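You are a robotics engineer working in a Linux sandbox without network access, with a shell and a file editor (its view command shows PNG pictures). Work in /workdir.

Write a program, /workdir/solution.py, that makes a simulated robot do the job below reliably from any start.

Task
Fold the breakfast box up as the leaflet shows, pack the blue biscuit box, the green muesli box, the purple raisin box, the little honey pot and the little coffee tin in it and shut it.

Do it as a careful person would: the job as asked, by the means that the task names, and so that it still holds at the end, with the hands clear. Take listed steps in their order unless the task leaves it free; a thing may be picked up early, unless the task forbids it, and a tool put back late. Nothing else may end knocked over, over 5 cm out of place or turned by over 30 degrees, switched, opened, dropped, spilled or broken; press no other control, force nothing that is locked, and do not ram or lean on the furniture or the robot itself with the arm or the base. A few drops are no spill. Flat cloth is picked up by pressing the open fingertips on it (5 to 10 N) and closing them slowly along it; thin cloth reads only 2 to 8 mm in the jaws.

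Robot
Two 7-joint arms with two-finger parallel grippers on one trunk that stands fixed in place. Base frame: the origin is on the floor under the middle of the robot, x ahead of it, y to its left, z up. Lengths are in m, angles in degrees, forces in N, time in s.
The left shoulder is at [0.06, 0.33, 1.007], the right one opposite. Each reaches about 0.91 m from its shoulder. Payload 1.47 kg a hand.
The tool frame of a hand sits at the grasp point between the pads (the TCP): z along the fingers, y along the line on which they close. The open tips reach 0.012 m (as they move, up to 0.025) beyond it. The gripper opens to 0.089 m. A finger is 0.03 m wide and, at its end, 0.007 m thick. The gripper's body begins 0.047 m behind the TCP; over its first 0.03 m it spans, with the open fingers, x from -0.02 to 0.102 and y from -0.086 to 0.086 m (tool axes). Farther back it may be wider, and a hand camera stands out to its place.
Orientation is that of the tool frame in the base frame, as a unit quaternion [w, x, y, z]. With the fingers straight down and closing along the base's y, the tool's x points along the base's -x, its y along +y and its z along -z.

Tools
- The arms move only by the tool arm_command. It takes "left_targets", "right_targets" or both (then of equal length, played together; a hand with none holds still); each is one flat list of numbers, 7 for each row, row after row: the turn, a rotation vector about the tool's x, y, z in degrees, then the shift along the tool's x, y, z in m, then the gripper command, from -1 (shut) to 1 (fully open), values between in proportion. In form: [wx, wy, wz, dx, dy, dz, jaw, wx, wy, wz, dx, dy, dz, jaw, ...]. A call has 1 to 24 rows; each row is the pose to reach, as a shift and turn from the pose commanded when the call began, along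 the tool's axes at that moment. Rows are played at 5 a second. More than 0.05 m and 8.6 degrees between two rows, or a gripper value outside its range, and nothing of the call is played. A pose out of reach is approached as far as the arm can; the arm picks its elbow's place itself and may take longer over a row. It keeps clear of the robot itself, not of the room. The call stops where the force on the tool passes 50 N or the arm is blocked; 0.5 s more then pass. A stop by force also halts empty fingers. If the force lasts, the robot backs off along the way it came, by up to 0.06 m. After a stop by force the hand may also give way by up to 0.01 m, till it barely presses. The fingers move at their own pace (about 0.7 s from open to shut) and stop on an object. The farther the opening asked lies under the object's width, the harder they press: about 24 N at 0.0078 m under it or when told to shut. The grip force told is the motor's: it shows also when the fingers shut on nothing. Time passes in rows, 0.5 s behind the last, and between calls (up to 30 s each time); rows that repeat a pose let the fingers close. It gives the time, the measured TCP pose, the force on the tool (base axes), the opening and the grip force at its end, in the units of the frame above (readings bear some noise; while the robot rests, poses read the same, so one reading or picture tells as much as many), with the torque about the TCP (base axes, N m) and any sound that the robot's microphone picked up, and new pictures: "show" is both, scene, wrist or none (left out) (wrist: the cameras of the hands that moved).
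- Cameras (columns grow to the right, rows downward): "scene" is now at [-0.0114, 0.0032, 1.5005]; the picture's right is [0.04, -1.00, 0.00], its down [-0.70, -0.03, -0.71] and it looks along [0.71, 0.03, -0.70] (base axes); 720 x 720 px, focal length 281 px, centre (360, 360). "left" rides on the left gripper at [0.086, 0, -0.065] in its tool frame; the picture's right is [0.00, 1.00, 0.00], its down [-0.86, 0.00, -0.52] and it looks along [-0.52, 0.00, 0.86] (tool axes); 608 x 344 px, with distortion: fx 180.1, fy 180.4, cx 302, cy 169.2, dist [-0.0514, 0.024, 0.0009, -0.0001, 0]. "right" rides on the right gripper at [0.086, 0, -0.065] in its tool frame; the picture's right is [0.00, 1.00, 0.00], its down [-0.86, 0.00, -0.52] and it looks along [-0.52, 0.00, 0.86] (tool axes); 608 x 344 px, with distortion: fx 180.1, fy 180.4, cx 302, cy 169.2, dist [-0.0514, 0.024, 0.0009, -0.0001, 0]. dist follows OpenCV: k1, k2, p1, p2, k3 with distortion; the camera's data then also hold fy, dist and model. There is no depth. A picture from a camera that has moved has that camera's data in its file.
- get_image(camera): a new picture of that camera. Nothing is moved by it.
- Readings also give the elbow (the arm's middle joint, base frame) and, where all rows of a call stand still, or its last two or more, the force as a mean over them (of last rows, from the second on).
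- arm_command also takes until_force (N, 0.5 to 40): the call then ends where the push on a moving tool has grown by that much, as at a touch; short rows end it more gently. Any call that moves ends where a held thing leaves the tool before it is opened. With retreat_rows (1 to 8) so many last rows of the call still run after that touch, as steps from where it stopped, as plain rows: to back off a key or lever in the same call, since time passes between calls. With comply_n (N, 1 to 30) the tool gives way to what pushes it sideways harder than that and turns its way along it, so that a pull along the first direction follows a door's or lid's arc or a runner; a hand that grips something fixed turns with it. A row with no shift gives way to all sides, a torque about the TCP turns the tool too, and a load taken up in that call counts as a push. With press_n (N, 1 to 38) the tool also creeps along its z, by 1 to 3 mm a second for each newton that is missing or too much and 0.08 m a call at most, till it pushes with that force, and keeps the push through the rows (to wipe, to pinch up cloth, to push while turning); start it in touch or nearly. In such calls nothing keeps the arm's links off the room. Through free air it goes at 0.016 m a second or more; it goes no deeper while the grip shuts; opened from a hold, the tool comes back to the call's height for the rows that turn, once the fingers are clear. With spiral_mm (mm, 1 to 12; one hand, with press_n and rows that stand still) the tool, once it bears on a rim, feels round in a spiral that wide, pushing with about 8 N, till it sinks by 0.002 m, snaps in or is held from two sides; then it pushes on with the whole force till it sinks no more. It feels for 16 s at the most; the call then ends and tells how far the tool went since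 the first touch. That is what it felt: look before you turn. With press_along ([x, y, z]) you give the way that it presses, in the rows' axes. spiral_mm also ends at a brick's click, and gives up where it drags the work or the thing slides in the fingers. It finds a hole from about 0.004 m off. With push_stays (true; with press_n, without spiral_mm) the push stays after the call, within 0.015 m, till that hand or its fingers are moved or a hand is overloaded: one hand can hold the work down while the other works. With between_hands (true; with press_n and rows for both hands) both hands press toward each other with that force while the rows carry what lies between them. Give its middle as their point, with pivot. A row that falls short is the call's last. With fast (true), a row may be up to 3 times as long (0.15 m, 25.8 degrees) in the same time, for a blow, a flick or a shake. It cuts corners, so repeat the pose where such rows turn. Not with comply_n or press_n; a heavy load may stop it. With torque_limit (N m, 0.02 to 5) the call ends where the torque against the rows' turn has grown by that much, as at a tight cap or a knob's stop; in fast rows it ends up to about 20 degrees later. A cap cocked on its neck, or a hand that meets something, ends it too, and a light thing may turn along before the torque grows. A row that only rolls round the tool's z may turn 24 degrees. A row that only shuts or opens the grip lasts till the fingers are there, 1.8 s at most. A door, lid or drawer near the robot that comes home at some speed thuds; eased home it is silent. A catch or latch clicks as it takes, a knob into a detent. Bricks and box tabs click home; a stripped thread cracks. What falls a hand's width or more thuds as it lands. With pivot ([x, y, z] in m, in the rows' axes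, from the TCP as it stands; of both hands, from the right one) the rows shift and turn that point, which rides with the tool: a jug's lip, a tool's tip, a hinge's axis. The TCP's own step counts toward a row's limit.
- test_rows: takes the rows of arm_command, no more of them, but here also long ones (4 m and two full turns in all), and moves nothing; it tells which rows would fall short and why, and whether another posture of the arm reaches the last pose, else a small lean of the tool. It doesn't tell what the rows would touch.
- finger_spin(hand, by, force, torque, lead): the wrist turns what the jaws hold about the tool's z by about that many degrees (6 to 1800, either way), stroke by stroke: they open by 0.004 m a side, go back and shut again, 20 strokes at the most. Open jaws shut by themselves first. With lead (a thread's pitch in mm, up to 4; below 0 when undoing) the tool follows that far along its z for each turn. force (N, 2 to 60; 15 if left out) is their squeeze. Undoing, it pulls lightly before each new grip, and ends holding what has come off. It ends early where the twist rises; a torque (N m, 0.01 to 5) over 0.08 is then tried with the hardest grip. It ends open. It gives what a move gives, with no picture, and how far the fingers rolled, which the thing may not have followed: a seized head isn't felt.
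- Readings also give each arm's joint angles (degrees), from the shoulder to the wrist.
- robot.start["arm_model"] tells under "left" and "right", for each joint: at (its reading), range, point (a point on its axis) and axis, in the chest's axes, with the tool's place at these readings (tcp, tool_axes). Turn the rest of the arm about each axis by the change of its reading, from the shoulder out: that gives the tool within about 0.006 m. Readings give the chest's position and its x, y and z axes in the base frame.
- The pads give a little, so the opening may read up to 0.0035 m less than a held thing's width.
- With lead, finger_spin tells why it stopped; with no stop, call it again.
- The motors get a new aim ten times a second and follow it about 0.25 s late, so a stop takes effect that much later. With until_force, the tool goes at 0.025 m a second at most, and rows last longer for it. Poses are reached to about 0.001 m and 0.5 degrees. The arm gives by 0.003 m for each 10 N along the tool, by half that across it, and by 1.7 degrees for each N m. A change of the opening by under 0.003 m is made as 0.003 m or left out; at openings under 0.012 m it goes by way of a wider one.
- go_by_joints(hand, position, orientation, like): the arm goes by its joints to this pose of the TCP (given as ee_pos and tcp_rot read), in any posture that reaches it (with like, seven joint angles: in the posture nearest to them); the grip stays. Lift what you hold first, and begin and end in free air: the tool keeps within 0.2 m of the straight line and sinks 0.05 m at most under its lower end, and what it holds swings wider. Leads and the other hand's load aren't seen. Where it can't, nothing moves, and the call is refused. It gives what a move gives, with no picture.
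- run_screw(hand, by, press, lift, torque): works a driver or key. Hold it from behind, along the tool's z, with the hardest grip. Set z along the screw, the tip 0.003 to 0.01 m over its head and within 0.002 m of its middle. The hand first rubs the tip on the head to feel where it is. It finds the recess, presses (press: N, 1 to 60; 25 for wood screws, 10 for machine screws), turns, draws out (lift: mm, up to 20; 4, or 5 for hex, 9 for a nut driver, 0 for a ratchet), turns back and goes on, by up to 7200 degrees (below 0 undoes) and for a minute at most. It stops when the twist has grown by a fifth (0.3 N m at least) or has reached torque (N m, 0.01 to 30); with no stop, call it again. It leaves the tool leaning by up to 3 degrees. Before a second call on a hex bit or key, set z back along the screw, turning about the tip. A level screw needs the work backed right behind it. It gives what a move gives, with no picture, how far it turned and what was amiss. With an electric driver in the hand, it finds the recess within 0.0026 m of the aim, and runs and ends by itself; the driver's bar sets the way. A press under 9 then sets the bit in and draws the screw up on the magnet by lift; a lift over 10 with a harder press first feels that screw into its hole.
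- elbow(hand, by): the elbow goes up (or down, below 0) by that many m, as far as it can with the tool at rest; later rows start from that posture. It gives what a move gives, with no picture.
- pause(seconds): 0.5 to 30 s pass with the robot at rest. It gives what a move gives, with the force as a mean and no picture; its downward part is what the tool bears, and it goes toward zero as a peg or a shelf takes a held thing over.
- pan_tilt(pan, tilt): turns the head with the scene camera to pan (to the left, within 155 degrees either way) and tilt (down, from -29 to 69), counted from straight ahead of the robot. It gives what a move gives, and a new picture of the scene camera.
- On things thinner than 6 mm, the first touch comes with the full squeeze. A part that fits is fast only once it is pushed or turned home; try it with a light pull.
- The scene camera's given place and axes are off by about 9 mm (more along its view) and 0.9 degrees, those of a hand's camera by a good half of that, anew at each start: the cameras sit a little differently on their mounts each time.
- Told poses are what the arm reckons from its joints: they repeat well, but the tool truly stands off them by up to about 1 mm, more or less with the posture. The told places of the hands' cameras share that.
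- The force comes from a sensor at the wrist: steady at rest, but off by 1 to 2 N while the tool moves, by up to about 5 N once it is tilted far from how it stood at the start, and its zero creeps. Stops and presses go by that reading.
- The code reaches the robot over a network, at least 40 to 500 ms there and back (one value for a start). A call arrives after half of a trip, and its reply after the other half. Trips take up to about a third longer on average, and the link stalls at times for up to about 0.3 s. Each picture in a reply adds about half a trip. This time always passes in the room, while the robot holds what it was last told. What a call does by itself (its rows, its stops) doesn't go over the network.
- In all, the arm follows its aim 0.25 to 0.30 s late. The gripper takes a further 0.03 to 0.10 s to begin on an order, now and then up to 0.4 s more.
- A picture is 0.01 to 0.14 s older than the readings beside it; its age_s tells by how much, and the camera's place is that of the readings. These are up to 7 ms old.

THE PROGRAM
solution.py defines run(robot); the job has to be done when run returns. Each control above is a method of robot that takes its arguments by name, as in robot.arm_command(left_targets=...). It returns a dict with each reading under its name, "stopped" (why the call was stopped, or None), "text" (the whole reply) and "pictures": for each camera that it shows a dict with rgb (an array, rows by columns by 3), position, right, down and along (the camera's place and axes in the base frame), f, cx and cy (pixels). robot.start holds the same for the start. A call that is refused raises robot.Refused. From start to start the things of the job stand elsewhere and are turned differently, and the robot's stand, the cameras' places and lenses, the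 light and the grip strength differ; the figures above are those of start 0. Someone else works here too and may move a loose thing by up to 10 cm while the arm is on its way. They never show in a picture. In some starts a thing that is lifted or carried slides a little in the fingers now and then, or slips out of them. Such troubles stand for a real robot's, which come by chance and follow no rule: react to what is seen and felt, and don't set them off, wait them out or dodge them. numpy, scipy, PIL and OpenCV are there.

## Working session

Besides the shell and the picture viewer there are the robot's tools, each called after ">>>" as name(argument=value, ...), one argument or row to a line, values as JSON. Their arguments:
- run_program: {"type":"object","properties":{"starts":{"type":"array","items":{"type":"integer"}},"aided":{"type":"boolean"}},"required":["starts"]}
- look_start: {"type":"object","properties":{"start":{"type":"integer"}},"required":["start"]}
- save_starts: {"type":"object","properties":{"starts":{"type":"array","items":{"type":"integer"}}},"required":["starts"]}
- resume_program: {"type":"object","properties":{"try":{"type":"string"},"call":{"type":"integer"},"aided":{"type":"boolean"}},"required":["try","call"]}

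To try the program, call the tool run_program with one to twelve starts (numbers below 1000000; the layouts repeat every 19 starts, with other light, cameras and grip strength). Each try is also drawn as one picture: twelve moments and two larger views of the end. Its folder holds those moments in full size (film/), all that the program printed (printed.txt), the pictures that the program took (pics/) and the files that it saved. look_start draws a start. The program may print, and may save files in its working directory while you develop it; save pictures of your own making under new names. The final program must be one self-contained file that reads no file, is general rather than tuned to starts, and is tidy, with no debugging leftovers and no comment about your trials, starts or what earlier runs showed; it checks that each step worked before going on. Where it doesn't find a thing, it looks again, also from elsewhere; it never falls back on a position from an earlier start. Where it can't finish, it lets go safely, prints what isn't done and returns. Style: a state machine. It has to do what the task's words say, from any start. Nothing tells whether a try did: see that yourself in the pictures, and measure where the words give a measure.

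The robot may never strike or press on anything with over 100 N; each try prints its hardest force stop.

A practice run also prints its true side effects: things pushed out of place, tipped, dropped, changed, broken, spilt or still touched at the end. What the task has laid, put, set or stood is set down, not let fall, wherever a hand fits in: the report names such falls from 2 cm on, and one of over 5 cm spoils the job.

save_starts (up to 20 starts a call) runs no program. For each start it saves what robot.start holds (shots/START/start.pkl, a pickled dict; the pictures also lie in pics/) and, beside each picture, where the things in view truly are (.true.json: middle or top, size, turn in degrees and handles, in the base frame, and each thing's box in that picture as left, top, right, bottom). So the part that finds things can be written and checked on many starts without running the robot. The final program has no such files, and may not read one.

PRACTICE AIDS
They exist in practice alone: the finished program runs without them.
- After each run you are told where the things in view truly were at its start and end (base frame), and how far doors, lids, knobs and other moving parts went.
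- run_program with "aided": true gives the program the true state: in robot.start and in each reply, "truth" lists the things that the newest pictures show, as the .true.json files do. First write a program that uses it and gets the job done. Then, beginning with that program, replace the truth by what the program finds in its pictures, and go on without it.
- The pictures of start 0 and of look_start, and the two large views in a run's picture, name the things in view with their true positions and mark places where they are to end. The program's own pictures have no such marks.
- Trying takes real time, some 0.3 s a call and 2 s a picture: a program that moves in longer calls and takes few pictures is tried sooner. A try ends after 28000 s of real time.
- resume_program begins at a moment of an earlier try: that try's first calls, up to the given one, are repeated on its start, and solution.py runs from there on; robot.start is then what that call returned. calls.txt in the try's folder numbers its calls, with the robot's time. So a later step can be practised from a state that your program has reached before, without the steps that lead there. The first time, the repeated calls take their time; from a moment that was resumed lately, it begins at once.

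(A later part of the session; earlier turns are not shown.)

```bash
cd /workdir && cat src/b_vision.py
```

```text
# ---------------------------------------------------------------- the box and the things

CARD = 0.0026
HALF_LENGTH = 0.1015
HALF_DEPTH = 0.0666
EAR_HINGE = 0.0631
SIDE_NAME = {1: 'right', -1: 'left'}


class Panel:
    """A convex piece of the blank. Its outline (mm, lying flat) begins with its crease."""

    def __init__(self, parent, outline):
        self.parent = parent
        corners = np.column_stack([np.array(outline) / 1000, np.zeros(len(outline))])
        sides = np.roll(corners, -1, axis=0) - corners
        lengths = np.linalg.norm(sides, axis=1)
        self.normals = np.cross(sides / lengths[:, None], UP)
        self.normals *= np.sign(self.normals[0] @ (corners[0] - corners.mean(axis=0)))
        self.offsets = (self.normals * corners).sum(axis=1)
        self.corners = corners
        self.crease_axis = np.cross(UP, self.normals[0])
        counts = np.maximum(1, (lengths / 0.007).astype(int))
        self.side = np.repeat(np.arange(len(corners)), counts)
        shares = np.concatenate([(np.arange(count) + 0.5) / count for count in counts])
        self.rim = corners[self.side] + sides[self.side] * shares[:, None]


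def cut_blank():
    def across(*half):
        return [(-half[0][0], half[0][1]), *half, *[(-x, y) for x, y in half[:0:-1]]]

    panels = {
        'base': Panel(None, across((101.5, -66.6), (101.5, 66.6))),
        'front wall': Panel('base', across((101.5, -66.6), (101.5, -116.7))),
        'wall top': Panel('front wall', across((101.5, -116.7), (101.5, -123.6))),
        'inner wall': Panel('wall top', across((99, -123.6), (95.5, -171))),
        'back wall': Panel('base', across((101.5, 66.6), (101.5, 116.5))),
        'lid': Panel('back wall', across((96.5, 116.5), (96.5, 239.5))),
        'flap': Panel('lid', across((92, 239.5), (81, 281))),
    }
    for sign, side in SIDE_NAME.items():
        for name, parent, outline in (
                ('side', 'base', [(101.5, -63.1), (101.5, 63.1), (152, 63.1), (152, -63.1)]),
                ('front ear', side + ' side', [(104, -63.1), (150, -63.1), (150, -107), (139, -123.5), (104, -123.5)]),
                ('back ear', side + ' side', [(104, 63.1), (150, 63.1), (150, 102), (139, 121), (104, 121)]),
                ('wing', 'lid', [(96.5, 234), (96.5, 122.5), (104, 124), (113, 131), (122, 141),
                                 (130, 153), (139, 169), (139, 218)])):
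            panels[f'{side} {name}'] = Panel(parent, [(sign * x, y) for x, y in outline])
    return panels


PANELS = cut_blank()
FLAT = dict.fromkeys(PANELS, 0.0)


def fold_up(angles):
    """For each panel the turn and shift that take it from the flat blank to the box frame."""
    placed = {None: (np.eye(3), UP * CARD / 2)}
    for name, panel in PANELS.items():
        axes, shift = placed[panel.parent]
        fold = turn(panel.crease_axis * angles[name])
        placed[name] = (axes @ fold, shift + axes @ (panel.corners[0] - fold @ panel.corners[0]))
    del placed[None]
    return placed


def panel_corners(angles):
    return [PANELS[name].corners @ axes.T + shift for name, (axes, shift) in fold_up(angles).items()]


def first_hit(placed, eye, points):
    """The share of the way from the eye to each point at which the first panel is met."""
    first = np.full(len(points), np.inf)
    for name, (axes, shift) in placed.items():
        start, rays = (eye - shift) @ axes, (points - eye) @ axes
        share = -start[2] / np.where(np.abs(rays[:, 2]) < 1e-9, 1e-9, rays[:, 2])
        spots = start + rays * share[:, None]
        inside = (spots @ PANELS[name].normals.T <= PANELS[name].offsets).all(axis=1) & (share > 0)
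        first = np.where(inside, np.minimum(first, share), first)
    return first


Rim = namedtuple('Rim', 'points outward outline')


def visible_rim(placed, eye, names, creases=True):
    """Points on the panels' edges that the eye sees, and which of them lie on the box's outline."""
    points, outward = [], []
    for name in names:
        panel, (axes, shift) = PANELS[name], placed[name]
        chosen = slice(None) if creases else panel.side > 0
        rim, normals = panel.rim[chosen] @ axes.T + shift, panel.normals[panel.side[chosen]] @ axes.T
        across = np.cross(np.cross(axes[:, 2], normals), rim - eye)
        across /= np.linalg.norm(across, axis=1, keepdims=True)
        points.append(rim + axes[:, 2] * CARD / 2 * np.sign((eye - shift) @ axes[:, 2]
                                                             - panel.corners[0][2]))
        outward.append(across * np.sign((across * normals).sum(axis=1, keepdims=True)))
    points, outward = np.vstack(points), np.vstack(outward)
    others = {name: place for name, place in placed.items()}
    seen = first_hit(others, eye, points) > 1 - 0.005 / np.linalg.norm(points - eye, axis=1)
    outline = np.isinf(first_hit(placed, eye, points + 0.004 * outward))
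    return Rim(points[seen], outward[seen], outline[seen])


Thing = namedtuple('Thing', 'name colour length width height round slot')

THINGS = (
    Thing('blue biscuit box', 'blue', 0.070, 0.040, 0.020, False, (-0.043, 0.026)),
    Thing('green muesli box', 'green', 0.060, 0.040, 0.020, False, (0.047, 0.026)),
    Thing('purple raisin box', 'purple', 0.050, 0.035, 0.018, False, (0.0, -0.024)),
    Thing('little honey pot', 'gold', 0.036, 0.036, 0.020, True, (0.062, -0.024)),
    Thing('little coffee tin', 'red', 0.038, 0.038, 0.020, True, (-0.062, -0.024)),
)
LABEL_RADIUS = 0.015


# ---------------------------------------------------------------- seeing

def sample(image, pixels):
    pixels = pixels.astype(np.float32)
    return cv2.remap(image, pixels[..., 0], pixels[..., 1], cv2.INTER_LINEAR)


def disc(radius):
    return cv2.getStructuringElement(cv2.MORPH_ELLIPSE, (2 * int(round(radius)) + 1,) * 2)


class Grid:
    """Square cells on a level plane; rows run along x and columns along y."""

    def __init__(self, low, high, cell):
        self.low, self.cell = np.array(low[:2], float), cell
        self.shape = tuple(np.round((np.array(high[:2]) - self.low) / cell).astype(int) + 1)

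    def points(self, z):
        cells = np.moveaxis(np.indices(self.shape), 0, -1)
        return np.concatenate([self.low + cells * self.cell, np.full((*self.shape, 1), z)], axis=-1)

    def index(self, points):
        return (np.asarray(points)[..., :2] - self.low) / self.cell

    def look_up(self, image, points):
        cells = np.clip(np.round(self.index(points)).astype(int), 0, np.array(self.shape) - 1)
        return image[cells[..., 0], cells[..., 1]]

    def paint(self, polygons):
        image = np.zeros(self.shape, np.uint8)
        for polygon in polygons:
            cv2.fillConvexPoly(image, np.round(self.index(polygon)[:, ::-1] * 16).astype(np.int32), 1, shift=4)
        return image


class View:
    """A picture, balanced so that the table is grey, with the camera that took it.

    `mounts` tells for each camera how it sits off its told place: a turn and a shift in its own axes.
    """

    def __init__(self, camera, picture, mounts):
        self.camera, self.mounts = camera, mounts
        self.position = np.array(picture['position'], float)
        self.axes = np.column_stack([picture[key] for key in ('right', 'down', 'along')])
        self.focal = np.array([picture['f'], picture.get('fy', picture['f'])])
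        self.centre = np.array([picture['cx'], picture['cy']])
        self.distortion = picture.get('dist', (0, 0, 0, 0, 0))
        rgb = picture['rgb'].astype(np.float32)
        self.size = np.array([rgb.shape[1], rgb.shape[0] if camera == 'scene' else 0.59 * rgb.shape[0]])
        coarse = cv2.blur(rgb, (5, 5))[:int(self.size[1]):4, ::4].reshape(-1, 3)
        level = coarse.mean(axis=1)
        grey = np.ptp(coarse, axis=1) < 0.3 * level
        grey &= level <= np.percentile(level[grey] if grey.any() else level, 15 if camera == 'scene' else 50)
        tone = np.median(coarse[grey], axis=0) if grey.any() else np.ones(3, np.float32)
        self.rgb = rgb * (tone.mean() / np.maximum(tone, 1))
        self.warmth = self.rgb[..., 0] - self.rgb[..., 2]

    def eye(self):
        return self.position + self.axes @ self.mounts[self.camera][3:]

    def project(self, points, mount=None):
        mount = self.mounts[self.camera] if mount is None else mount
        seen = (points - self.position - self.axes @ mount[3:]) @ self.axes @ turn(mount[:3])
        depth = np.maximum(seen[..., 2], 0.3 * np.linalg.norm(seen, axis=-1))
        x, y = seen[..., 0] / depth, seen[..., 1] / depth
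        k1, k2, p1, p2, k3 = self.distortion
        r = x * x + y * y
        gain = 1 + r * (k1 + r * (k2 + r * k3))
        bent = np.stack([x * gain + 2 * p1 * x * y + p2 * (r + 2 * x * x),
                         y * gain + p1 * (r + 2 * y * y) + 2 * p2 * x * y], axis=-1)
        return self.centre + self.focal * bent

    def shows(self, pixels, margin=0):
        return ((pixels > margin) & (pixels < self.size - 1 - margin)).all(axis=-1)

    def from_above(self, grid, z):
        """The picture as a map of the plane at height z, black where it shows nothing."""
        pixels = self.project(grid.points(z))
        return sample(self.rgb, pixels) * self.shows(pixels)[..., None]

    def cross_sections(self, box, rim, image, offsets):
        """The image along lines across the edge at each rim point, with these lines."""
        pixels = self.project(box.world(rim.points))
        normals = self.project(box.world(rim.points + 0.001 * rim.outward)) - pixels
        scale = np.linalg.norm(normals, axis=1)
        normals /= scale[:, None]
        lines = pixels[:, None] + offsets[None, :, None] * normals[:, None]
        along = normals[:, None, ::-1] * [1, -1]
        profiles = np.mean([sample(image, lines + step * along) for step in (-1.5, 0, 1.5)], axis=0)
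        return profiles, pixels, normals, scale


def is_card(rgb):
    red, green, blue = np.moveaxis(cv2.blur(rgb, (3, 3)), -1, 0)
    return (red - blue > 0.13 * (red + blue) + 2) & (green > 0.55 * red) & (green > blue) & (green < red)


def search_box(view, grid, table, angles, guess=None):
    """The box's frame, to about a cell and two degrees, from anywhere in the view."""
    card = is_card(view.from_above(grid, table)).astype(np.float32)
    window = Grid((-0.35, -0.35), (0.35, 0.35), grid.cell)
    eye = view.eye() - (guess.origin if guess else [0.55, 0, table])
    corners = panel_corners(angles)
    best = (-np.inf, None)
    for yaw in np.arange(-180, 180, 3):
        turned = [points @ turn(yaw * UP).T for points in corners]
        shape = window.paint([eye + (p - eye) * eye[2] / (eye[2] - p[:, 2:]) for p in turned])
        pattern = 2 * shape.astype(np.float32) - cv2.dilate(shape, disc(0.025 / grid.cell))
        match = cv2.filter2D(card, -1, pattern, borderType=cv2.BORDER_CONSTANT) / shape.sum()
        cell = np.unravel_index(match.argmax(), match.shape)
        if match[cell] > best[0]:
            best = (match[cell], Frame(*(grid.low + np.array(cell) * grid.cell), table, yaw))
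    return best[1] if best[0] > 0.5 else None


def find_outline(view, box, angles, span):
    """Where the picture shows the box's outline, within `span` of where it is expected."""
    placed = fold_up(angles)
    rim = visible_rim(placed, box.local(view.eye()), placed)
    keep = rim.outline & view.shows(view.project(box.world(rim.points)), 5)
    rim = Rim(*(part[keep] for part in rim))
    if len(rim.points) < 10:
        return None
    offsets = np.arange(-24, 24.1, 0.5)
    profiles, pixels, normals, scale = view.cross_sections(box, rim, view.warmth, offsets)
    smooth = cv2.GaussianBlur(profiles, (0, 0), sigmaX=1.6, sigmaY=0.01)
    drop = -np.gradient(smooth, axis=1)
    near = np.abs(offsets) <= np.clip(span * 1000 * scale, 2, 22)[:, None]
    peak = np.where(near, drop, -np.inf).argmax(axis=1)
    before, top, after = (drop[np.arange(len(peak)), peak + k] for k in (-1, 0, 1))
    found = (top > 0.25 * np.percentile(top, 80)) & (top > 1.2) & (top >= np.maximum(before, after))
    fraction = (before - after) / np.minimum(2 * (before - 2 * top + after), -1e-6)
    pixels = pixels + normals * (offsets[peak] + 0.5 * fraction)[:, None]
    weight = np.where(rim.points[:, 2] < 1.1 * CARD, 1.0, 0.5)
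    return rim.points[found], pixels[found], normals[found] * weight[found, None], len(found)


MOUNT_DOUBT = {'scene': (0.9, 0.009), 'left': (0.5, 0.005), 'right': (0.5, 0.005)}


def fit_box(views, box, angles, cameras=(), spans=(0.012, 0.005, 0.003)):
    """Lays the model's outline on the pictures; also corrects the mounts of `cameras`.

    Gives the box's frame and the share of the outline that is borne out.
    """
    mounts = views[0].mounts
    doubt = np.concatenate([[0.03, 0.03, 10]] + [np.repeat(MOUNT_DOUBT[camera], 3) for camera in cameras])
    share = 0.0
    for span in spans:
        edges = [(view, *found) for view in views if (found := find_outline(view, box, angles, span))]
        if not edges:
            return box, 0.0

        def unpack(values):
            values = values * doubt
            return box.moved(*values[:3]), {**mounts, **dict(zip(cameras, values[3:].reshape(-1, 6)))}

        def misses(values):
            frame, trial = unpack(values)
            return np.concatenate([((view.project(frame.world(points), trial[view.camera]) - pixels) * normals).sum(1)
                                   for view, points, pixels, normals, _ in edges])

        start = np.concatenate([np.zeros(3)] + [mounts[camera] for camera in cameras]) / doubt
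        values = least_squares(lambda v: np.concatenate([misses(v), 0.7 * v]), start,
                               loss='cauchy', f_scale=150 * span).x
        share = (np.abs(misses(values)) < 1.2).sum() / sum(edge[-1] for edge in edges)
        box, corrected = unpack(values)
        mounts.update(corrected)
    return box, share


def colour_signal(rgb, thing, cell):
    """An image in which the thing's top stands out."""
    red, green, blue = np.moveaxis(rgb, -1, 0)
    if thing.round:
        label = cv2.morphologyEx(blue, cv2.MORPH_CLOSE, disc(0.003 / cell))
        return cv2.morphologyEx(label, cv2.MORPH_TOPHAT, disc(0.022 / cell))
    signal = {'blue': blue - np.maximum(red, green), 'green': green - np.maximum(red, blue),
              'purple': np.minimum(red, blue) - green}[thing.colour]
    return cv2.morphologyEx(cv2.blur(np.maximum(signal, 0), (3, 3)), cv2.MORPH_CLOSE, disc(0.004 / cell))


def top_pattern(thing, yaw, cell):
    """Weights that take the mean over the thing's top less the mean around it."""
    half = int((np.hypot(thing.length, thing.width) / 2 + 0.006) / cell)
    x, y = (np.indices((2 * half + 1,) * 2) - half) * cell
    if thing.round:
        beyond = np.hypot(x, y) - LABEL_RADIUS
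    else:
        beyond = np.maximum(np.abs(x * cosd(yaw) + y * sind(yaw)) - thing.length / 2,
                            np.abs(y * cosd(yaw) - x * sind(yaw)) - thing.width / 2)
    top = np.clip(0.5 - beyond / cell, 0, 1)
    around = np.clip(0.5 - (beyond - 0.005) / cell, 0, 1) - top
    return (top / top.sum() - around / around.sum()).astype(np.float32)


def find_thing(view, thing, grid, floor, allowed=True):
    """The frame of a thing that lies on the level `floor`, or None."""
    rgb = view.from_above(grid, floor + thing.height)
    signal = colour_signal(rgb, thing, grid.cell)
    if thing.round:
        red, green, _ = np.moveaxis(rgb, -1, 0)
        redness = cv2.blur((red > 1.7 * green + 4).astype(np.float32), (int(0.05 / grid.cell),) * 2)
        allowed = allowed & ((redness > 0.03) == (thing.colour == 'red'))
    whole = cv2.erode(rgb.any(axis=-1).astype(np.uint8), disc((thing.length / 2 + 0.002) / grid.cell),
                      borderValue=0).astype(bool)

    def best_of(yaws):
        matches = [cv2.filter2D(signal, -1, top_pattern(thing, yaw, grid.cell)) * (allowed & whole) for yaw in yaws]
        which, *cell = np.unravel_index(np.argmax(matches), (len(yaws), *grid.shape))
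        return yaws[which], tuple(cell), matches[which][tuple(cell)]

    yaw, cell, contrast = best_of([0] if thing.round else np.arange(0, 180, 12))
    if not thing.round:
        yaw, cell, contrast = best_of(yaw + np.arange(-8, 8.1, 1))
    size = int(thing.width / 2 / grid.cell)
    level = cv2.blur(rgb.max(axis=-1), (size, size))[cell]
    if DEBUG: DEBUG.append(contrast / (level + 1))
    if contrast < (0.18 if thing.round else 0.08) * (level + 1):
        return None
    return Frame(*(grid.low + np.array(cell) * grid.cell), floor, yaw)
DEBUG=[]
```

```bash
cd /workdir && cat dev/prim.py && cat dev/spy.py && cat dev/vw.py && cat solution.py
```

```text
from bot import *
def dirv(az): return np.array([np.cos(np.radians(az)),np.sin(np.radians(az)),0])
def low(R,w=0.):
    """how far the lowest corner of the fingertips lies under their middle"""
    return 0.015*abs(R[2,0])+(w/2+0.0063)*abs(R[2,1])
def hold(b,h,xy,R,F=17):
    z=0.0026+low(R)
    b.go(h,[[*xy,0.075],[*xy,z+0.004]],R)
    rad=b.W([*xy,0])-b.kin[h].pt[0]; rad[2]=0; rad=b.B.T@unit(rad)
    b.go(h,np.array([*xy,z])-F*(0.00033*rad+0.0007*Z),R,step=0.004,tag='hold')
def unhold(b,h,z=0.09):
    R=b.B.T@b.cmd[h][1]; t=b.tip(h,False)
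    b.go(h,t+[0,0,0.002],R,step=0.004)
    b.go(h,[t[0],t[1],z],R,tag='unhold')
class Two:
    def __init__(s,b,h,c,az,w=0.089,cam=1):
        s.b=b;s.h=h;s.c=np.array([*c,0.]);s.n=dirv(az);s.t=np.cross(Z,s.n);s.w=w;s.cam=cam
    def tipR(s,A,B=None):
        if B is None: B=A
        sp=s.w+0.007
        a=s.c+s.n*A[0]+s.t*sp/2+Z*A[1]; c=s.c+s.n*B[0]-s.t*sp/2+Z*B[1]
        y=unit(a-c); x=unit(np.cross(y,Z))
        return (a+c)/2+0.015*x,frame(-np.cross(x,y),x*s.cam)
    def go(s,L,step=0.002,**k):
        P=[s.b.pose(*(s.tipR(*p) if isinstance(p[0],tuple) else s.tipR(p)),s.w) for p in L]
        return s.b.play({s.h:s.b.dense(s.h,P,step,8 if step>0.02 else 2)},**k)
    def lift(s,L,d=0.007,amax=90,parts=1):
        s.go([((L+0.006,0.07),(L+0.014,0.07)),((L+0.006,0.008),(L+0.014,0.008))],0.04)
        s.go([((L+0.006,0.0),(L+0.014,0.0)),((L-d,0.0),(L,0.0005)),((L-d,0.006),(L,0.0005)),((L,0.006),(L-d,0.0005)),((L,0.003),(L-d,0.003))],0.003,tag='catch')
        def arc(a):
            dd=np.interp(a,[0,20,45],[d,d,0.002]); r=np.radians(a); dz=np.interp(a,[10,60,90],[0.005,0.006,0.012])
            return ((L-dd)*np.cos(r),(L-0.3*dd)*np.sin(r)-dz)
        a0=np.degrees(0.009/L)
        A=np.linspace(a0,amax,20)
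        for k in np.array_split(A,parts): s.go([arc(a) for a in k],0.012,tag=f'arc{k[-1]:.0f}')
def side(b,h,sx,t=8):
    T=Two(b,h,(sx*0.1015,0),90-90*sx)
    T.lift(0.0505)
    f=lambda a,r=0.038,e=0.0013:(r*np.cos(np.radians(a))+e*np.sin(np.radians(a)),0.0013+r*np.sin(np.radians(a))-e*np.cos(np.radians(a)))
    T.go([f(a) for a in np.linspace(95,140,8)],0.01,tag='over')
    b.wait(t)
    T.go([f(a) for a in np.linspace(130,90,4)]+[(0.022,0.04),(0.025,0.07)],0.02,tag='release')
def ear(b,h,sx,sy,amax=145,t=3,z=0.014):
    R=ori(90-90*sx)
    def f(a,r=0.040,e=0.0185):
        a=np.radians(a); return [sx*(0.1015-r*np.sin(a)+e*np.cos(a)),sy*(0.0631+r*np.cos(a)+e*np.sin(a)),z]
    p=np.array(f(0))+[sx*0.02,0,0]
    b.go(h,[p+Z*0.06,p],R)
    for a0,a1 in ((0,45),(45,90),(90,amax)):
        b.go(h,[f(a) for a in np.linspace(a0,a1,5)],R,step=0.012,tag=f'ear{a1}')
    b.wait(t)
    b.go(h,[f(a) for a in np.linspace(amax,70,5)]+[f(70)+Z*0.06],R,tag='release')
def uf(a): return np.array([0,-np.cos(np.radians(a)),np.sin(np.radians(a))])
def chain(x,a,be,r=0.012,k=0.7):
    return np.array([x,-0.0666,0.0013])+0.05*uf(a)+0.007*uf(a+k*be)+r*uf(a+be), frame(-uf(a+be),[1,0,0])
def gop(b,h,L,w,step=0.02,**k):
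    return b.play({h:b.dense(h,[b.pose(p,R,w) for p,R in L],step)},**k)
def steer(b,h,O,yaw,lift=0.002):
    p,R=b.meas(h); pl=b.L(p); Rl=b.B.T@R; y0=np.degrees(np.arctan2(b.B[1,0],b.B[0,0])); O0=b.O.copy(); O=np.array([*O,0.74])
    n=int(max(abs(yaw-y0)/4,np.linalg.norm(O-O0)/0.012,2)); P=[]
    for t in np.linspace(0,1,n+1):
        B=rot(Z,y0+(yaw-y0)*t); P.append((O0+(O-O0)*t+B@pl+Z*lift,B@Rl,-1))
    b.play({h:P+[(P[-1][0]-Z*lift,P[-1][1],-1)]},tag='steer'); b.truebox()
def letgo(b,h,z=0.1,w=0.03):
    R=b.B.T@b.cmd[h][1]; t=b.tip(h,False)
    b.go(h,[t+[0,0,0.001]]*3+[[t[0],t[1],z]],R,w=w,tag='letgo')
def flap(b,h,c,az,L,amax,w=0.089,cam=1,t=8,r=0.03):
    T=Two(b,h,c,az,w,cam)
    T.lift(L,d=0.006,parts=2)
    f=lambda a,e=0.0013:(r*np.cos(np.radians(a))+e*np.sin(np.radians(a)),0.0013+r*np.sin(np.radians(a))-e*np.cos(np.radians(a)))
    if amax>95:
        T.go([f(a) for a in np.linspace(95,amax,12)],0.01,tag='over')
        b.wait(t,h)
    T.go([f(a) for a in np.linspace(amax,90,6)]+[(0.032,0.04),(0.035,0.08)],0.02,tag='release')
def tilt(b,h,c,a0,a1,base):
    p,R=base; c=b.W(c); P=[]
    for a in np.linspace(a0,a1,6)[1:]:
        Q=rot(b.B[:,0],a); P.append((c+Q@(p-c),Q@R,-1))
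    b.play({h:P},tag='tilt')
def pol(c,r,a,e=0,x=0):
    a=np.radians(a); return np.array([x,c[0]+r*np.cos(a)+e*np.sin(a),c[1]+r*np.sin(a)-e*np.cos(a)])

def backears(b):
    for sx in (1,-1):
        R=ori(90-90*sx,12,90)
        def f(a,r=0.040,e=0.0185):
            a=np.radians(a); return [sx*(0.1015-r*np.sin(a)+e*np.cos(a)),(0.0631+r*np.cos(a)+e*np.sin(a)),0.02]
        p=np.array(f(70))
        b.jump('left',p+Z*0.08,R,0)
        b.go('left',[p]+[f(a) for a in np.linspace(70,160,10)],R,step=0.02,tag='ear')
        b.wait(5)
        b.go('left',[f(a) for a in np.linspace(160,75,6)]+[p+Z*0.08],R,tag='release')
LH=(0.0666,0.0513)
def pusher(b,g,bw=None,w=0.089,dz=0,x=0):
    lam=np.interp(g,[0,35,60],[15,45,55]); l=np.radians(lam); u=np.array([0,-np.cos(l),np.sin(l)]); gr=np.radians(g)
    e=0.0013+0.003*abs(np.sin(l-gr))
    s=(0.0666-0.0685+(w+0.003)*np.cos(l)+e*np.sin(gr))/max(np.cos(gr),1e-3) if g<38 else 0.078
    F=pol(LH,s,180-g,e,x)
    if bw is not None: F=pol((0.0666,0.0013),np.interp(bw,[60,90],[0.152,0.128]),bw,0.003,x)
    return b.pose(F-u*(w/2+0.003)-Z*dz,ori(0,lam,90),w)
def guide(b,g,f,r=0.03,x=0):
    C=pol(LH,0.123,180-g); ph=180-g+f
    return b.pose(pol(C[1:],r,ph,0.0013+0.0063*abs(np.sin(np.radians(ph-225))),x),ori(0,45,-90),0)
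def horn(b,Y,z,L=62,w=0.025,x=0):
    """pose whose upper finger's leading corner is at (Y,z)"""
    u=np.array([0,np.cos(np.radians(L)),np.sin(np.radians(L))])
    return b.pose(np.array([x,Y,z])-u*(w/2+0.0063),ori(0,L,-90),w)
def hornarc(b,g,f,r=0.033):
    C=pol(LH,0.123,180-g); p=pol(C[1:],r,180-g+f,0.0013)
    return horn(b,p[1],p[2])
"""development wrapper: logs every call, keeps truth beside pictures, saves job states for resuming"""
import sys,pickle,json,numpy as np,traceback,time
from scipy.spatial.transform import Rotation as Rot
np.set_printoptions(suppress=True,precision=4,linewidth=200)
SH={'right side':'rS','left side':'lS','right front ear':'rfE','left front ear':'lfE','right back ear':'rbE','left back ear':'lbE','front wall':'FW','wall top':'WT','inner wall':'IW','back wall':'BW','lid':'LID','lid flap':'FL','left lid wing':'lW','right lid wing':'rW'}
class Spy:
    def __init__(s,robot,n=0):
        s._r=robot; s.start=robot.start; s.Refused=robot.Refused; s.n=n; s.job=None; s.ang={}; s.pb=None; s.truth={}; s.items={}
        s.log=open('log.txt','w',buffering=1); sys.stdout=s.log; s.np=0; s.t0=time.time()
        s._truth(robot.start)
    def _truth(s,r):
        for t in r.get('truth',[]): s.truth[t['name']]=t
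    def __getattr__(s,name):
        if name.startswith('__'): raise AttributeError(name)
        f=getattr(s._r,name)
        def call(**kw):
            r=f(**kw); s.n+=1; s._truth(r); s._log(name,kw,r); return r
        return call
    def _log(s,name,kw,r):
        import main as M
        fr=[f.name for f in traceback.extract_stack() if 'main.py' in f.filename and f.name not in ('run','command','play','move','move_both','note','<listcomp>')]
        out=f'{s.n:3d} '+'>'.join(fr[-2:])
        box=getattr(s.job,'box',None) or M.Frame(0,0,0.74,0)
        f=lambda v,k=1:','.join(f'{x:.{k}f}' for x in v)
        hs=[h for h in ('left','right') if h+'_targets' in kw or kw.get('hand')==h or name=='pause']
        for h in hs:
            w,x,y,z=r[h+'_tcp_rot']; R=Rot.from_quat([x,y,z,w]).as_matrix(); wd=r[h+'_grip_width']
            tip=np.array(r[h+'_ee_pos'])+R[:,2]*M.tip_length(wd); q=r[h+'_joint angles']
            out+=f' {h[0]}({f(box.local(tip)*1000,0)}) F({f(box.axes.T@r[h+"_contact_force"],0)}) w{wd*1000:.0f}'.replace('-0,','0,').replace('-0)','0)')
            if abs(q[2])>30 or abs(q[6])>160: out+=f' j3={q[2]:.0f},j7={q[6]:.0f}'
        T={t['name']:t for t in r.get('truth',[])}
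        if 'breakfast box' in T:
            t=T['breakfast box']; d=box.local(t['centre'])*1000; dy=(t['yaw']-box.yaw+180)%360-180
            v=np.r_[d,dy,t['tilt']]
            if s.pb is None or np.abs(v-s.pb).max()>1.2: out+=f' box({f(d,0)};{dy:.0f},{t["tilt"]})'; s.pb=v
        for k,t in sorted(T.items()):
            if 'moves' in t:
                k=SH[k[14:]]
                if abs(t['now']-s.ang.get(k,0))>1.5: out+=f' {k}={t["now"]:.0f}'; s.ang[k]=t['now']
            elif 'breakfast' not in k:
                c=np.array(t['centre']); o=s.items.get(k)
                if o is None: s.items[k]=c
                elif np.linalg.norm(c-o)>0.0025: out+=f' {k.split()[-2]}({f(box.local(c)*1000,0)};{(t["yaw"]-box.yaw+180)%360-180:.0f},{t.get("tilt")})'; s.items[k]=c
        known=('clock','left_','right_','chest','head pan','left joints allow','right joints allow','stops so far')
        extra=[l for l in r['text'].split('\n') if l and not l.startswith(known) and name!='get_image']
        extra=[l.replace('the force on the tool changed by as much as was asked; the commanded pose now lies on the row\'s line, as far along as the tool got','touch').replace('; the commanded pose is now the measured one','') for l in extra]
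        if extra: out+='  ## '+' / '.join(extra)[:220]
        for cam,p in r.get('pictures',{}).items():
            out+=f' pic:{cam}'
            if s.truth: pickle.dump((cam,{k:v for k,v in p.items() if k!='rgb'},__import__('cv2').imencode('.png',p['rgb'])[1],dict(s.truth),list(T),fr),open(f'view_{s.n:03d}_{cam}.pkl','wb'))
        print(out)
import pickle,cv2,glob,numpy as np
def loadview(f):
    cam,p,png,truth,seen,fr=pickle.load(open(f,'rb')); p=dict(p); p['rgb']=cv2.imdecode(png,1); return cam,p,truth,seen,fr
def sheet(ims,k=1,cols=3):
    ims=[cv2.resize(np.ascontiguousarray(i[:,:,::-1]),None,fx=k,fy=k,interpolation=cv2.INTER_AREA if k<1 else cv2.INTER_CUBIC) for i in ims]
    W=max(i.shape[1] for i in ims); H=max(i.shape[0] for i in ims)
    ims=[cv2.copyMakeBorder(i,0,H-i.shape[0],0,W-i.shape[1],0) for i in ims]
    while len(ims)%cols: ims.append(ims[0]*0)
    cv2.imwrite('/workdir/v/a.png',np.vstack([np.hstack(ims[i:i+cols]) for i in range(0,len(ims),cols)]))
import sys; sys.path.insert(0,'/workdir/dev'); sys.dont_write_bytecode=True
from main import *
from spy import Spy
def run(robot):
    r=Spy(robot); a=Arms(r)
    for h in SIDEWAYS: a.take_posture(h)
    r.pan_tilt(pan=0,tilt=52)
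    r.get_image(camera='scene')
    t=r.truth['breakfast box']; box=Frame(*t['centre'][:2],0.74,t['yaw']); c=box.world([0,0.05,0])
    for h in SIDEWAYS:
        aim=np.array([min(c[0],0.56),np.clip(c[1],-0.1,0.1),0.74])
        away=bearing(aim-shoulder(h))
        for da,z,lean in ((-90,0.2,10),(0,0.12,10),(90,0.2,10)):
            az=away+da
            a.travel(h,pose_at(aim+UP*z+heading(az)*0.0,attitude(az,lean,az+180),0.0),0.9)
            r.get_image(camera=h)
        for n in (('blue biscuit box','purple raisin box','little coffee tin') if h=='left' else ('green muesli box','little honey pot')):
            p=np.array(r.truth[n]['centre']); d=p-shoulder(h); az=bearing(d); dist=np.hypot(*d[:2])
            q=shoulder(h)+heading(az)*min(dist-0.06,0.62); q[2]=0.74+0.1
            a.travel(h,pose_at(q,attitude(az),OPEN),0.84)
            r.get_image(camera=h)
        a.travel(h,a.home(h),0.9)
```

```bash
cd /workdir && ls runs | tail -40 && ls shots && ls dev && cat dev/lay.py && cat dev/bot.py && cat dev/t_cal.py
```

```text
004_start9
005_start9
006_start9
007_start9
008_start9
009_start9
010_start9
011_start11
012_start9
013_start9
014_start9
015_start9
016_start9
017_start9
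018_start9
019_start9
020_start9
021_start9
022_start9
023_start9
024_start9
025_start9
026_start9
027_start9
028_start9
029_start9
030_start9
031_start9
032_start10
032_start11
032_start28
032_start47
032_start6
032_start9
033_start0
033_start10
033_start13
033_start18
033_start5
033_start7
0
1
10
11
12
13
14
15
16
17
18
2
3
4
5
6
7
8
9
base0.py
bot.py
cam.py
data.pkl
fitc.py
geo.py
kin.py
lay.py
main.py
mont.py
prim.py
spy.py
t1.py
t2.py
t3.py
t_cal.py
view.py
vw.py
import json,pickle,numpy as np
for s in range(19):
    T={}
    for c in ('scene','left','right'):
        for t in json.load(open(f'shots/{s}/pics/000_{c}.true.json'))['things']: T[t['name']]=t
    o=f'{s:2d} '
    for n,k in (('breakfast box','B'),('blue biscuit box','bl'),('purple raisin box','pu'),('little coffee tin','co'),('green muesli box','gr'),('little honey pot','ho')):
        t=T.get(n); o+=f'{k}({t["centre"][0]:.2f},{t["centre"][1]:.2f}' + (f',{t["yaw"]:.0f}) ' if k=='B' else ') ') if t else k+'? '
    print(o,[n for n in T if 'breakfast' not in n and 'box' not in n and 'little' not in n])
import numpy as np, cv2, pickle, sys
from kin import *
np.set_printoptions(suppress=True,precision=4,linewidth=200)
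Z=np.array([0,0,1.])
def tipd(w):
    return 0.0591+0.055*np.cos(np.arcsin((w/2-0.009)/0.055))+0.061-0.15
def jawv(w): return float(np.clip(w/0.0445-1,-1,1))
SH={'right side':'rS','left side':'lS','right front ear':'rfE','left front ear':'lfE','right back ear':'rbE','left back ear':'lbE','front wall':'FW','wall top':'WT','inner wall':'IW','back wall':'BW','lid':'LID','lid flap':'FL','left lid wing':'lW','right lid wing':'rW'}
class Bot:
    def __init__(s,robot,resume=None):
        sys.stdout=open('/workdir/log.txt','a',buffering=1)
        s.ang={}; s.pb=None; s.states={}
        s.r=robot; s.last=robot.start; s.cmd={}; s.jaw={}
        st=pickle.load(open('/workdir/shots/9/start.pkl','rb'))
        s.kin={h:Kin(st,h) for h in ('left','right')}
        s.n=0
        for h in ('left','right'):
            s.cmd[h]=s.meas(h); s.jaw[h]=jawv(s.last[h+'_grip_width'])
            if s.jaw[h]>0.97: s.jaw[h]=1.
            if s.jaw[h]<-0.95: s.jaw[h]=-1.
        s.truebox()
        if resume:
            st=pickle.load(open(f'/workdir/runs/{resume[0]}/states.pkl','rb')); s.n=resume[1]
            s.states={k:v for k,v in st.items() if k<=s.n}
            s.cmd,s.jaw,s.O,s.B,s.ang,last=pickle.loads(st[s.n]); s.last={**last,**s.last}
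    def save(s):
        s.states[s.n]=pickle.dumps((s.cmd,s.jaw,s.O,s.B,s.ang,{k:v for k,v in s.last.items() if k!='pictures'})); pickle.dump(s.states,open('states.pkl','wb'))
    def wait(s,t,*hs):
        r=s.upd(s.r.pause(seconds=t),'wait',hs); s.save(); return r
    def truebox(s):
        for t in s.last.get('truth',[]):
            if t['name']=='breakfast box':
                s.O=np.array([t['centre'][0],t['centre'][1],0.74]); s.B=rot(Z,t['yaw'])
    def W(s,p): return s.O+s.B@np.asarray(p,float)
    def L(s,p): return s.B.T@(np.asarray(p,float)-s.O)
    def meas(s,h): return np.array(s.last[h+'_ee_pos']),q2R(s.last[h+'_tcp_rot'])
    def upd(s,r,tag,hs):
        s.last={**s.last,**r}; s.n+=1
        out=f'{s.n:3d} {tag}'
        f=lambda v,k=1:','.join(f'{x:.{k}f}' for x in v)
        for h in hs:
            p,R=s.meas(h); tip=p+R[:,2]*tipd(s.last[h+'_grip_width'])
            out+=f' {h[0]}({f(s.L(tip)*1000)}) F({f(s.B.T@s.last[h+"_contact_force"])}) w{s.last[h+"_grip_width"]*1000:.1f}g{s.last[h+"_grip_force"]:.0f}'
        for t in r.get('truth',[]):
            if t['name']=='breakfast box':
                pb=f' box({f(s.L(t["centre"])*1000,0)}),{t["yaw"]:.0f},{t["tilt"]}'
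                if pb.replace('-0','0')!=s.pb: out+=pb
                s.pb=pb.replace('-0','0')
        for t in sorted(r.get('truth',[]),key=lambda t:t['name']):
            if 'moves' in t:
                k=SH[t["name"][14:]]
                if abs(t['now']-s.ang.get(k,0))>0.7: out+=f' {k}={t["now"]:.0f}'; s.ang[k]=t['now']
        T={t['name'][14:]:t for t in r.get('truth',[])}
        if 'lid' in T and 'back wall' not in T and T['lid']['pivot'][2]>0.745:
            v=s.L(T['lid']['pivot']); out+=f' lidhinge({v[1]*1000:.0f},{v[2]*1000:.0f})'
        known=('clock','left_','right_','chest','head pan','left joints allow','right joints allow')
        extra=[l for l in r['text'].split('\n') if not l.startswith(known)]
        extra=[l.replace('the force on the tool changed by as much as was asked; the commanded pose now lies on the row\'s line, as far along as the tool got','touch') for l in extra]
        if extra: out+='\n        '+' / '.join(extra)
        print(out); return r
    def play(s,paths,tag='',show='none',**kw):
        """paths: hand -> list of (p,R,jaw) world TCP poses, one per row"""
        n=max(len(v) for v in paths.values())
        paths={h:list(v)+[v[-1]]*(n-len(v)) for h,v in paths.items()}
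        for k in range(0,n,24):
            args={}
            for h,v in paths.items():
                p0,R0=s.cmd[h]; rows=[]
                for pp,RR,j in v[k:k+24]:
                    rows+=list(np.degrees(Rot.from_matrix(R0.T@RR).as_rotvec()))+list(R0.T@(pp-p0))+[j]
                args[h+'_targets']=[float(x) for x in rows]
            r=s.upd(s.r.arm_command(**args,show=show if k+24>=n else 'none',**kw),tag,list(paths))
            for h,v in paths.items():
                pp,RR,j=v[k:k+24][-1]; s.cmd[h]=(pp,RR); s.jaw[h]=j
            with open('/workdir/dev/data.pkl','ab') as f: pickle.dump({h:(s.cmd[h],s.meas(h),r[h+'_joint angles'],r[h+'_contact_force'],r[h+'_ft_torque'],bool(r['stopped'] or kw)) for h in paths},f)
            if r['stopped'] or 'out of reach' in r['text'] or 'press_n' in kw or 'comply_n' in kw:
                for h in (s.cmd if 'is now the measured' in r['text'] else paths):
                    p,R=s.meas(h); F=R.T@np.array(s.last[h+'_contact_force'])
                    s.cmd[h]=(p,R) if 'is now the measured' in r['text'] else (p-R@(F*[1.5e-4,1.5e-4,3e-4]),R)
            s.save()
            if r['stopped']: break
        return r
    def dense(s,h,pts,step=0.04,ang=8):
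        out=[]; p0,R0=s.cmd[h]
        for p,R,j in pts:
            rv=Rot.from_matrix(R0.T@R).as_rotvec()
            n=int(max(1,np.ceil(np.linalg.norm(p-p0)/step),np.ceil(np.degrees(np.linalg.norm(rv))/ang)))
            out+=[(p0+(p-p0)*(i+1)/n,R0@Rot.from_rotvec(rv*(i+1)/n).as_matrix(),j) for i in range(n)]
            p0,R0=p,R
        return out
    def pose(s,tip,R,w=0.):
        """box-frame fingertip point and orientation -> world TCP pose"""
        Rw=s.B@R; return s.W(tip)-Rw[:,2]*tipd(w),Rw,jawv(w)
    def go(s,h,tips,R,w=0.,step=0.04,**kw):
        tips=np.atleast_2d(tips)
        return s.play({h:s.dense(h,[s.pose(t,R,w) for t in tips],step)},**kw)
    def tip(s,h,cmd=True):
        p,R=s.cmd[h] if cmd else s.meas(h)
        return s.L(p+R[:,2]*tipd((s.jaw[h]+1)*0.0445))
    def solve(s,h,p,R):
        k=s.kin[h]; d=p-k.pt[0]; az=np.degrees(np.arctan2(d[1],d[0]))*k.ax[0][2]
        best=None
        for j7 in (-120,0,120):
            pref=np.array([az,20,0,90,0,70,j7]); 
            q,e=k.ik(p,R,pref,pref,np.array([0,0,1,0,0.2,0,0.0]))
            c=e*1e4+abs(q[2])*0.1+max(0,abs(q[6])-150)
            if best is None or c<best[0]: best=(c,q,e)
        return best[1],best[2]
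    def jump(s,h,tip,R,w=None,tag='jump'):
        p,Rw,j=s.pose(tip,R,(s.jaw[h]+1)*0.0445 if w is None else w)
        q,e=s.solve(h,p,Rw)
        r=s.upd(s.r.go_by_joints(hand=h,position=[float(x) for x in p],orientation=R2q(Rw),like=[float(x) for x in q]),tag,[h])
        if e>0.001 or np.abs(q-r[h+'_joint angles']).max()>40: print('        like',np.round(q),round(e,4),'got',r[h+'_joint angles'])
        s.cmd[h]=(p,Rw); s.save()
        if j!=s.jaw[h]: s.play({h:[(p,Rw,j)]},tag='jaw')
    def pic(s,cam):
        s.n+=1; r=s.r.get_image(camera=cam); s.save(); return r
def ori(cam_az,lean=0,lean_az=None):
    """fingers down, camera toward cam_az; the hand leans by `lean` toward lean_az"""
    if lean_az is None: lean_az=cam_az
    a=np.radians(lean_az); ax=np.cross(Z,[np.cos(a),np.sin(a),0])
    return rot(ax,lean)@frame([0,0,-1],[np.cos(np.radians(cam_az)),np.sin(np.radians(cam_az)),0])
import sys,time; sys.path.insert(0,'/workdir/dev'); sys.dont_write_bytecode=True
from vw import *; from main import *; import main
np.set_printoptions(suppress=True,precision=1,linewidth=200)
main.DEBUG.append(0)
for d in sorted(glob.glob('/workdir/runs/033_*')):
    t0=time.time()
    mounts={c:np.zeros(6) for c in MOUNT_DOUBT}
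    L=[loadview(f) for f in sorted(glob.glob(d+'/view_*'))]; T=L[-1][2]
    V=[View(l[0],l[1],mounts) for l in L]
    t=T['breakfast box']; tb=Frame(*t['centre'][:2],0.74,t['yaw'])
    err=lambda b:np.r_[(b.origin-tb.origin)[:2]*1000,wrap(b.yaw-tb.yaw)]
    g=Grid((0.2,-0.75),(1.1,0.75),0.005)
    b0=search_box(V[1],g,0.74,FLAT); b1,s1=fit_box([V[1]],b0,FLAT)
    hv=V[2:5]+V[8:11]
    b2,s2=fit_box(hv+[V[1]],b1,FLAT,('left','right','scene'),(0.02,0.012,0.005,0.003))
    print(d[-7:],err(b0),err(b1),round(s1,2),'cal',err(b2),round(s2,2),{c:mounts[c]*[1,1,1,1e3,1e3,1e3] for c in mounts},round(time.time()-t0,1))
    print('   single',*[(err(r[0]),round(r[1],2)) for v in hv+[V[1]] for r in [fit_box([v],b2.moved(0.005,-0.004,1),FLAT)]])
    out='   scene'
    G=Grid((0.33,-0.58),(0.92,0.58),0.002)
    for th in THINGS:
        f=find_thing(V[1],th,G,0.74); tt=T[th.name]
        out+=f' {th.colour}'+(str(np.r_[(f.origin[:2]-tt['centre'][:2])*1000,0 if th.round else wrap(f.yaw-tt['yaw'],180)]) if f else 'None')+f'{main.DEBUG[-1]:.2f}'
    print(out); out='   hand '
    for th,v in zip([THINGS[i] for i in (0,2,4,1,3)],V[5:8]+V[11:13]):
        tt=T[th.name]; c=np.array(tt['centre'])
        f=find_thing(v,th,Grid(c-0.08,c+0.08,0.0007),0.74)
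        out+=f' {th.colour}'+(str(np.r_[(f.origin[:2]-c[:2])*1000,0 if th.round else wrap(f.yaw-tt['yaw'],180)]) if f else 'None')+f'{main.DEBUG[-1]:.2f}'
    print(out,round(time.time()-t0,1))
```

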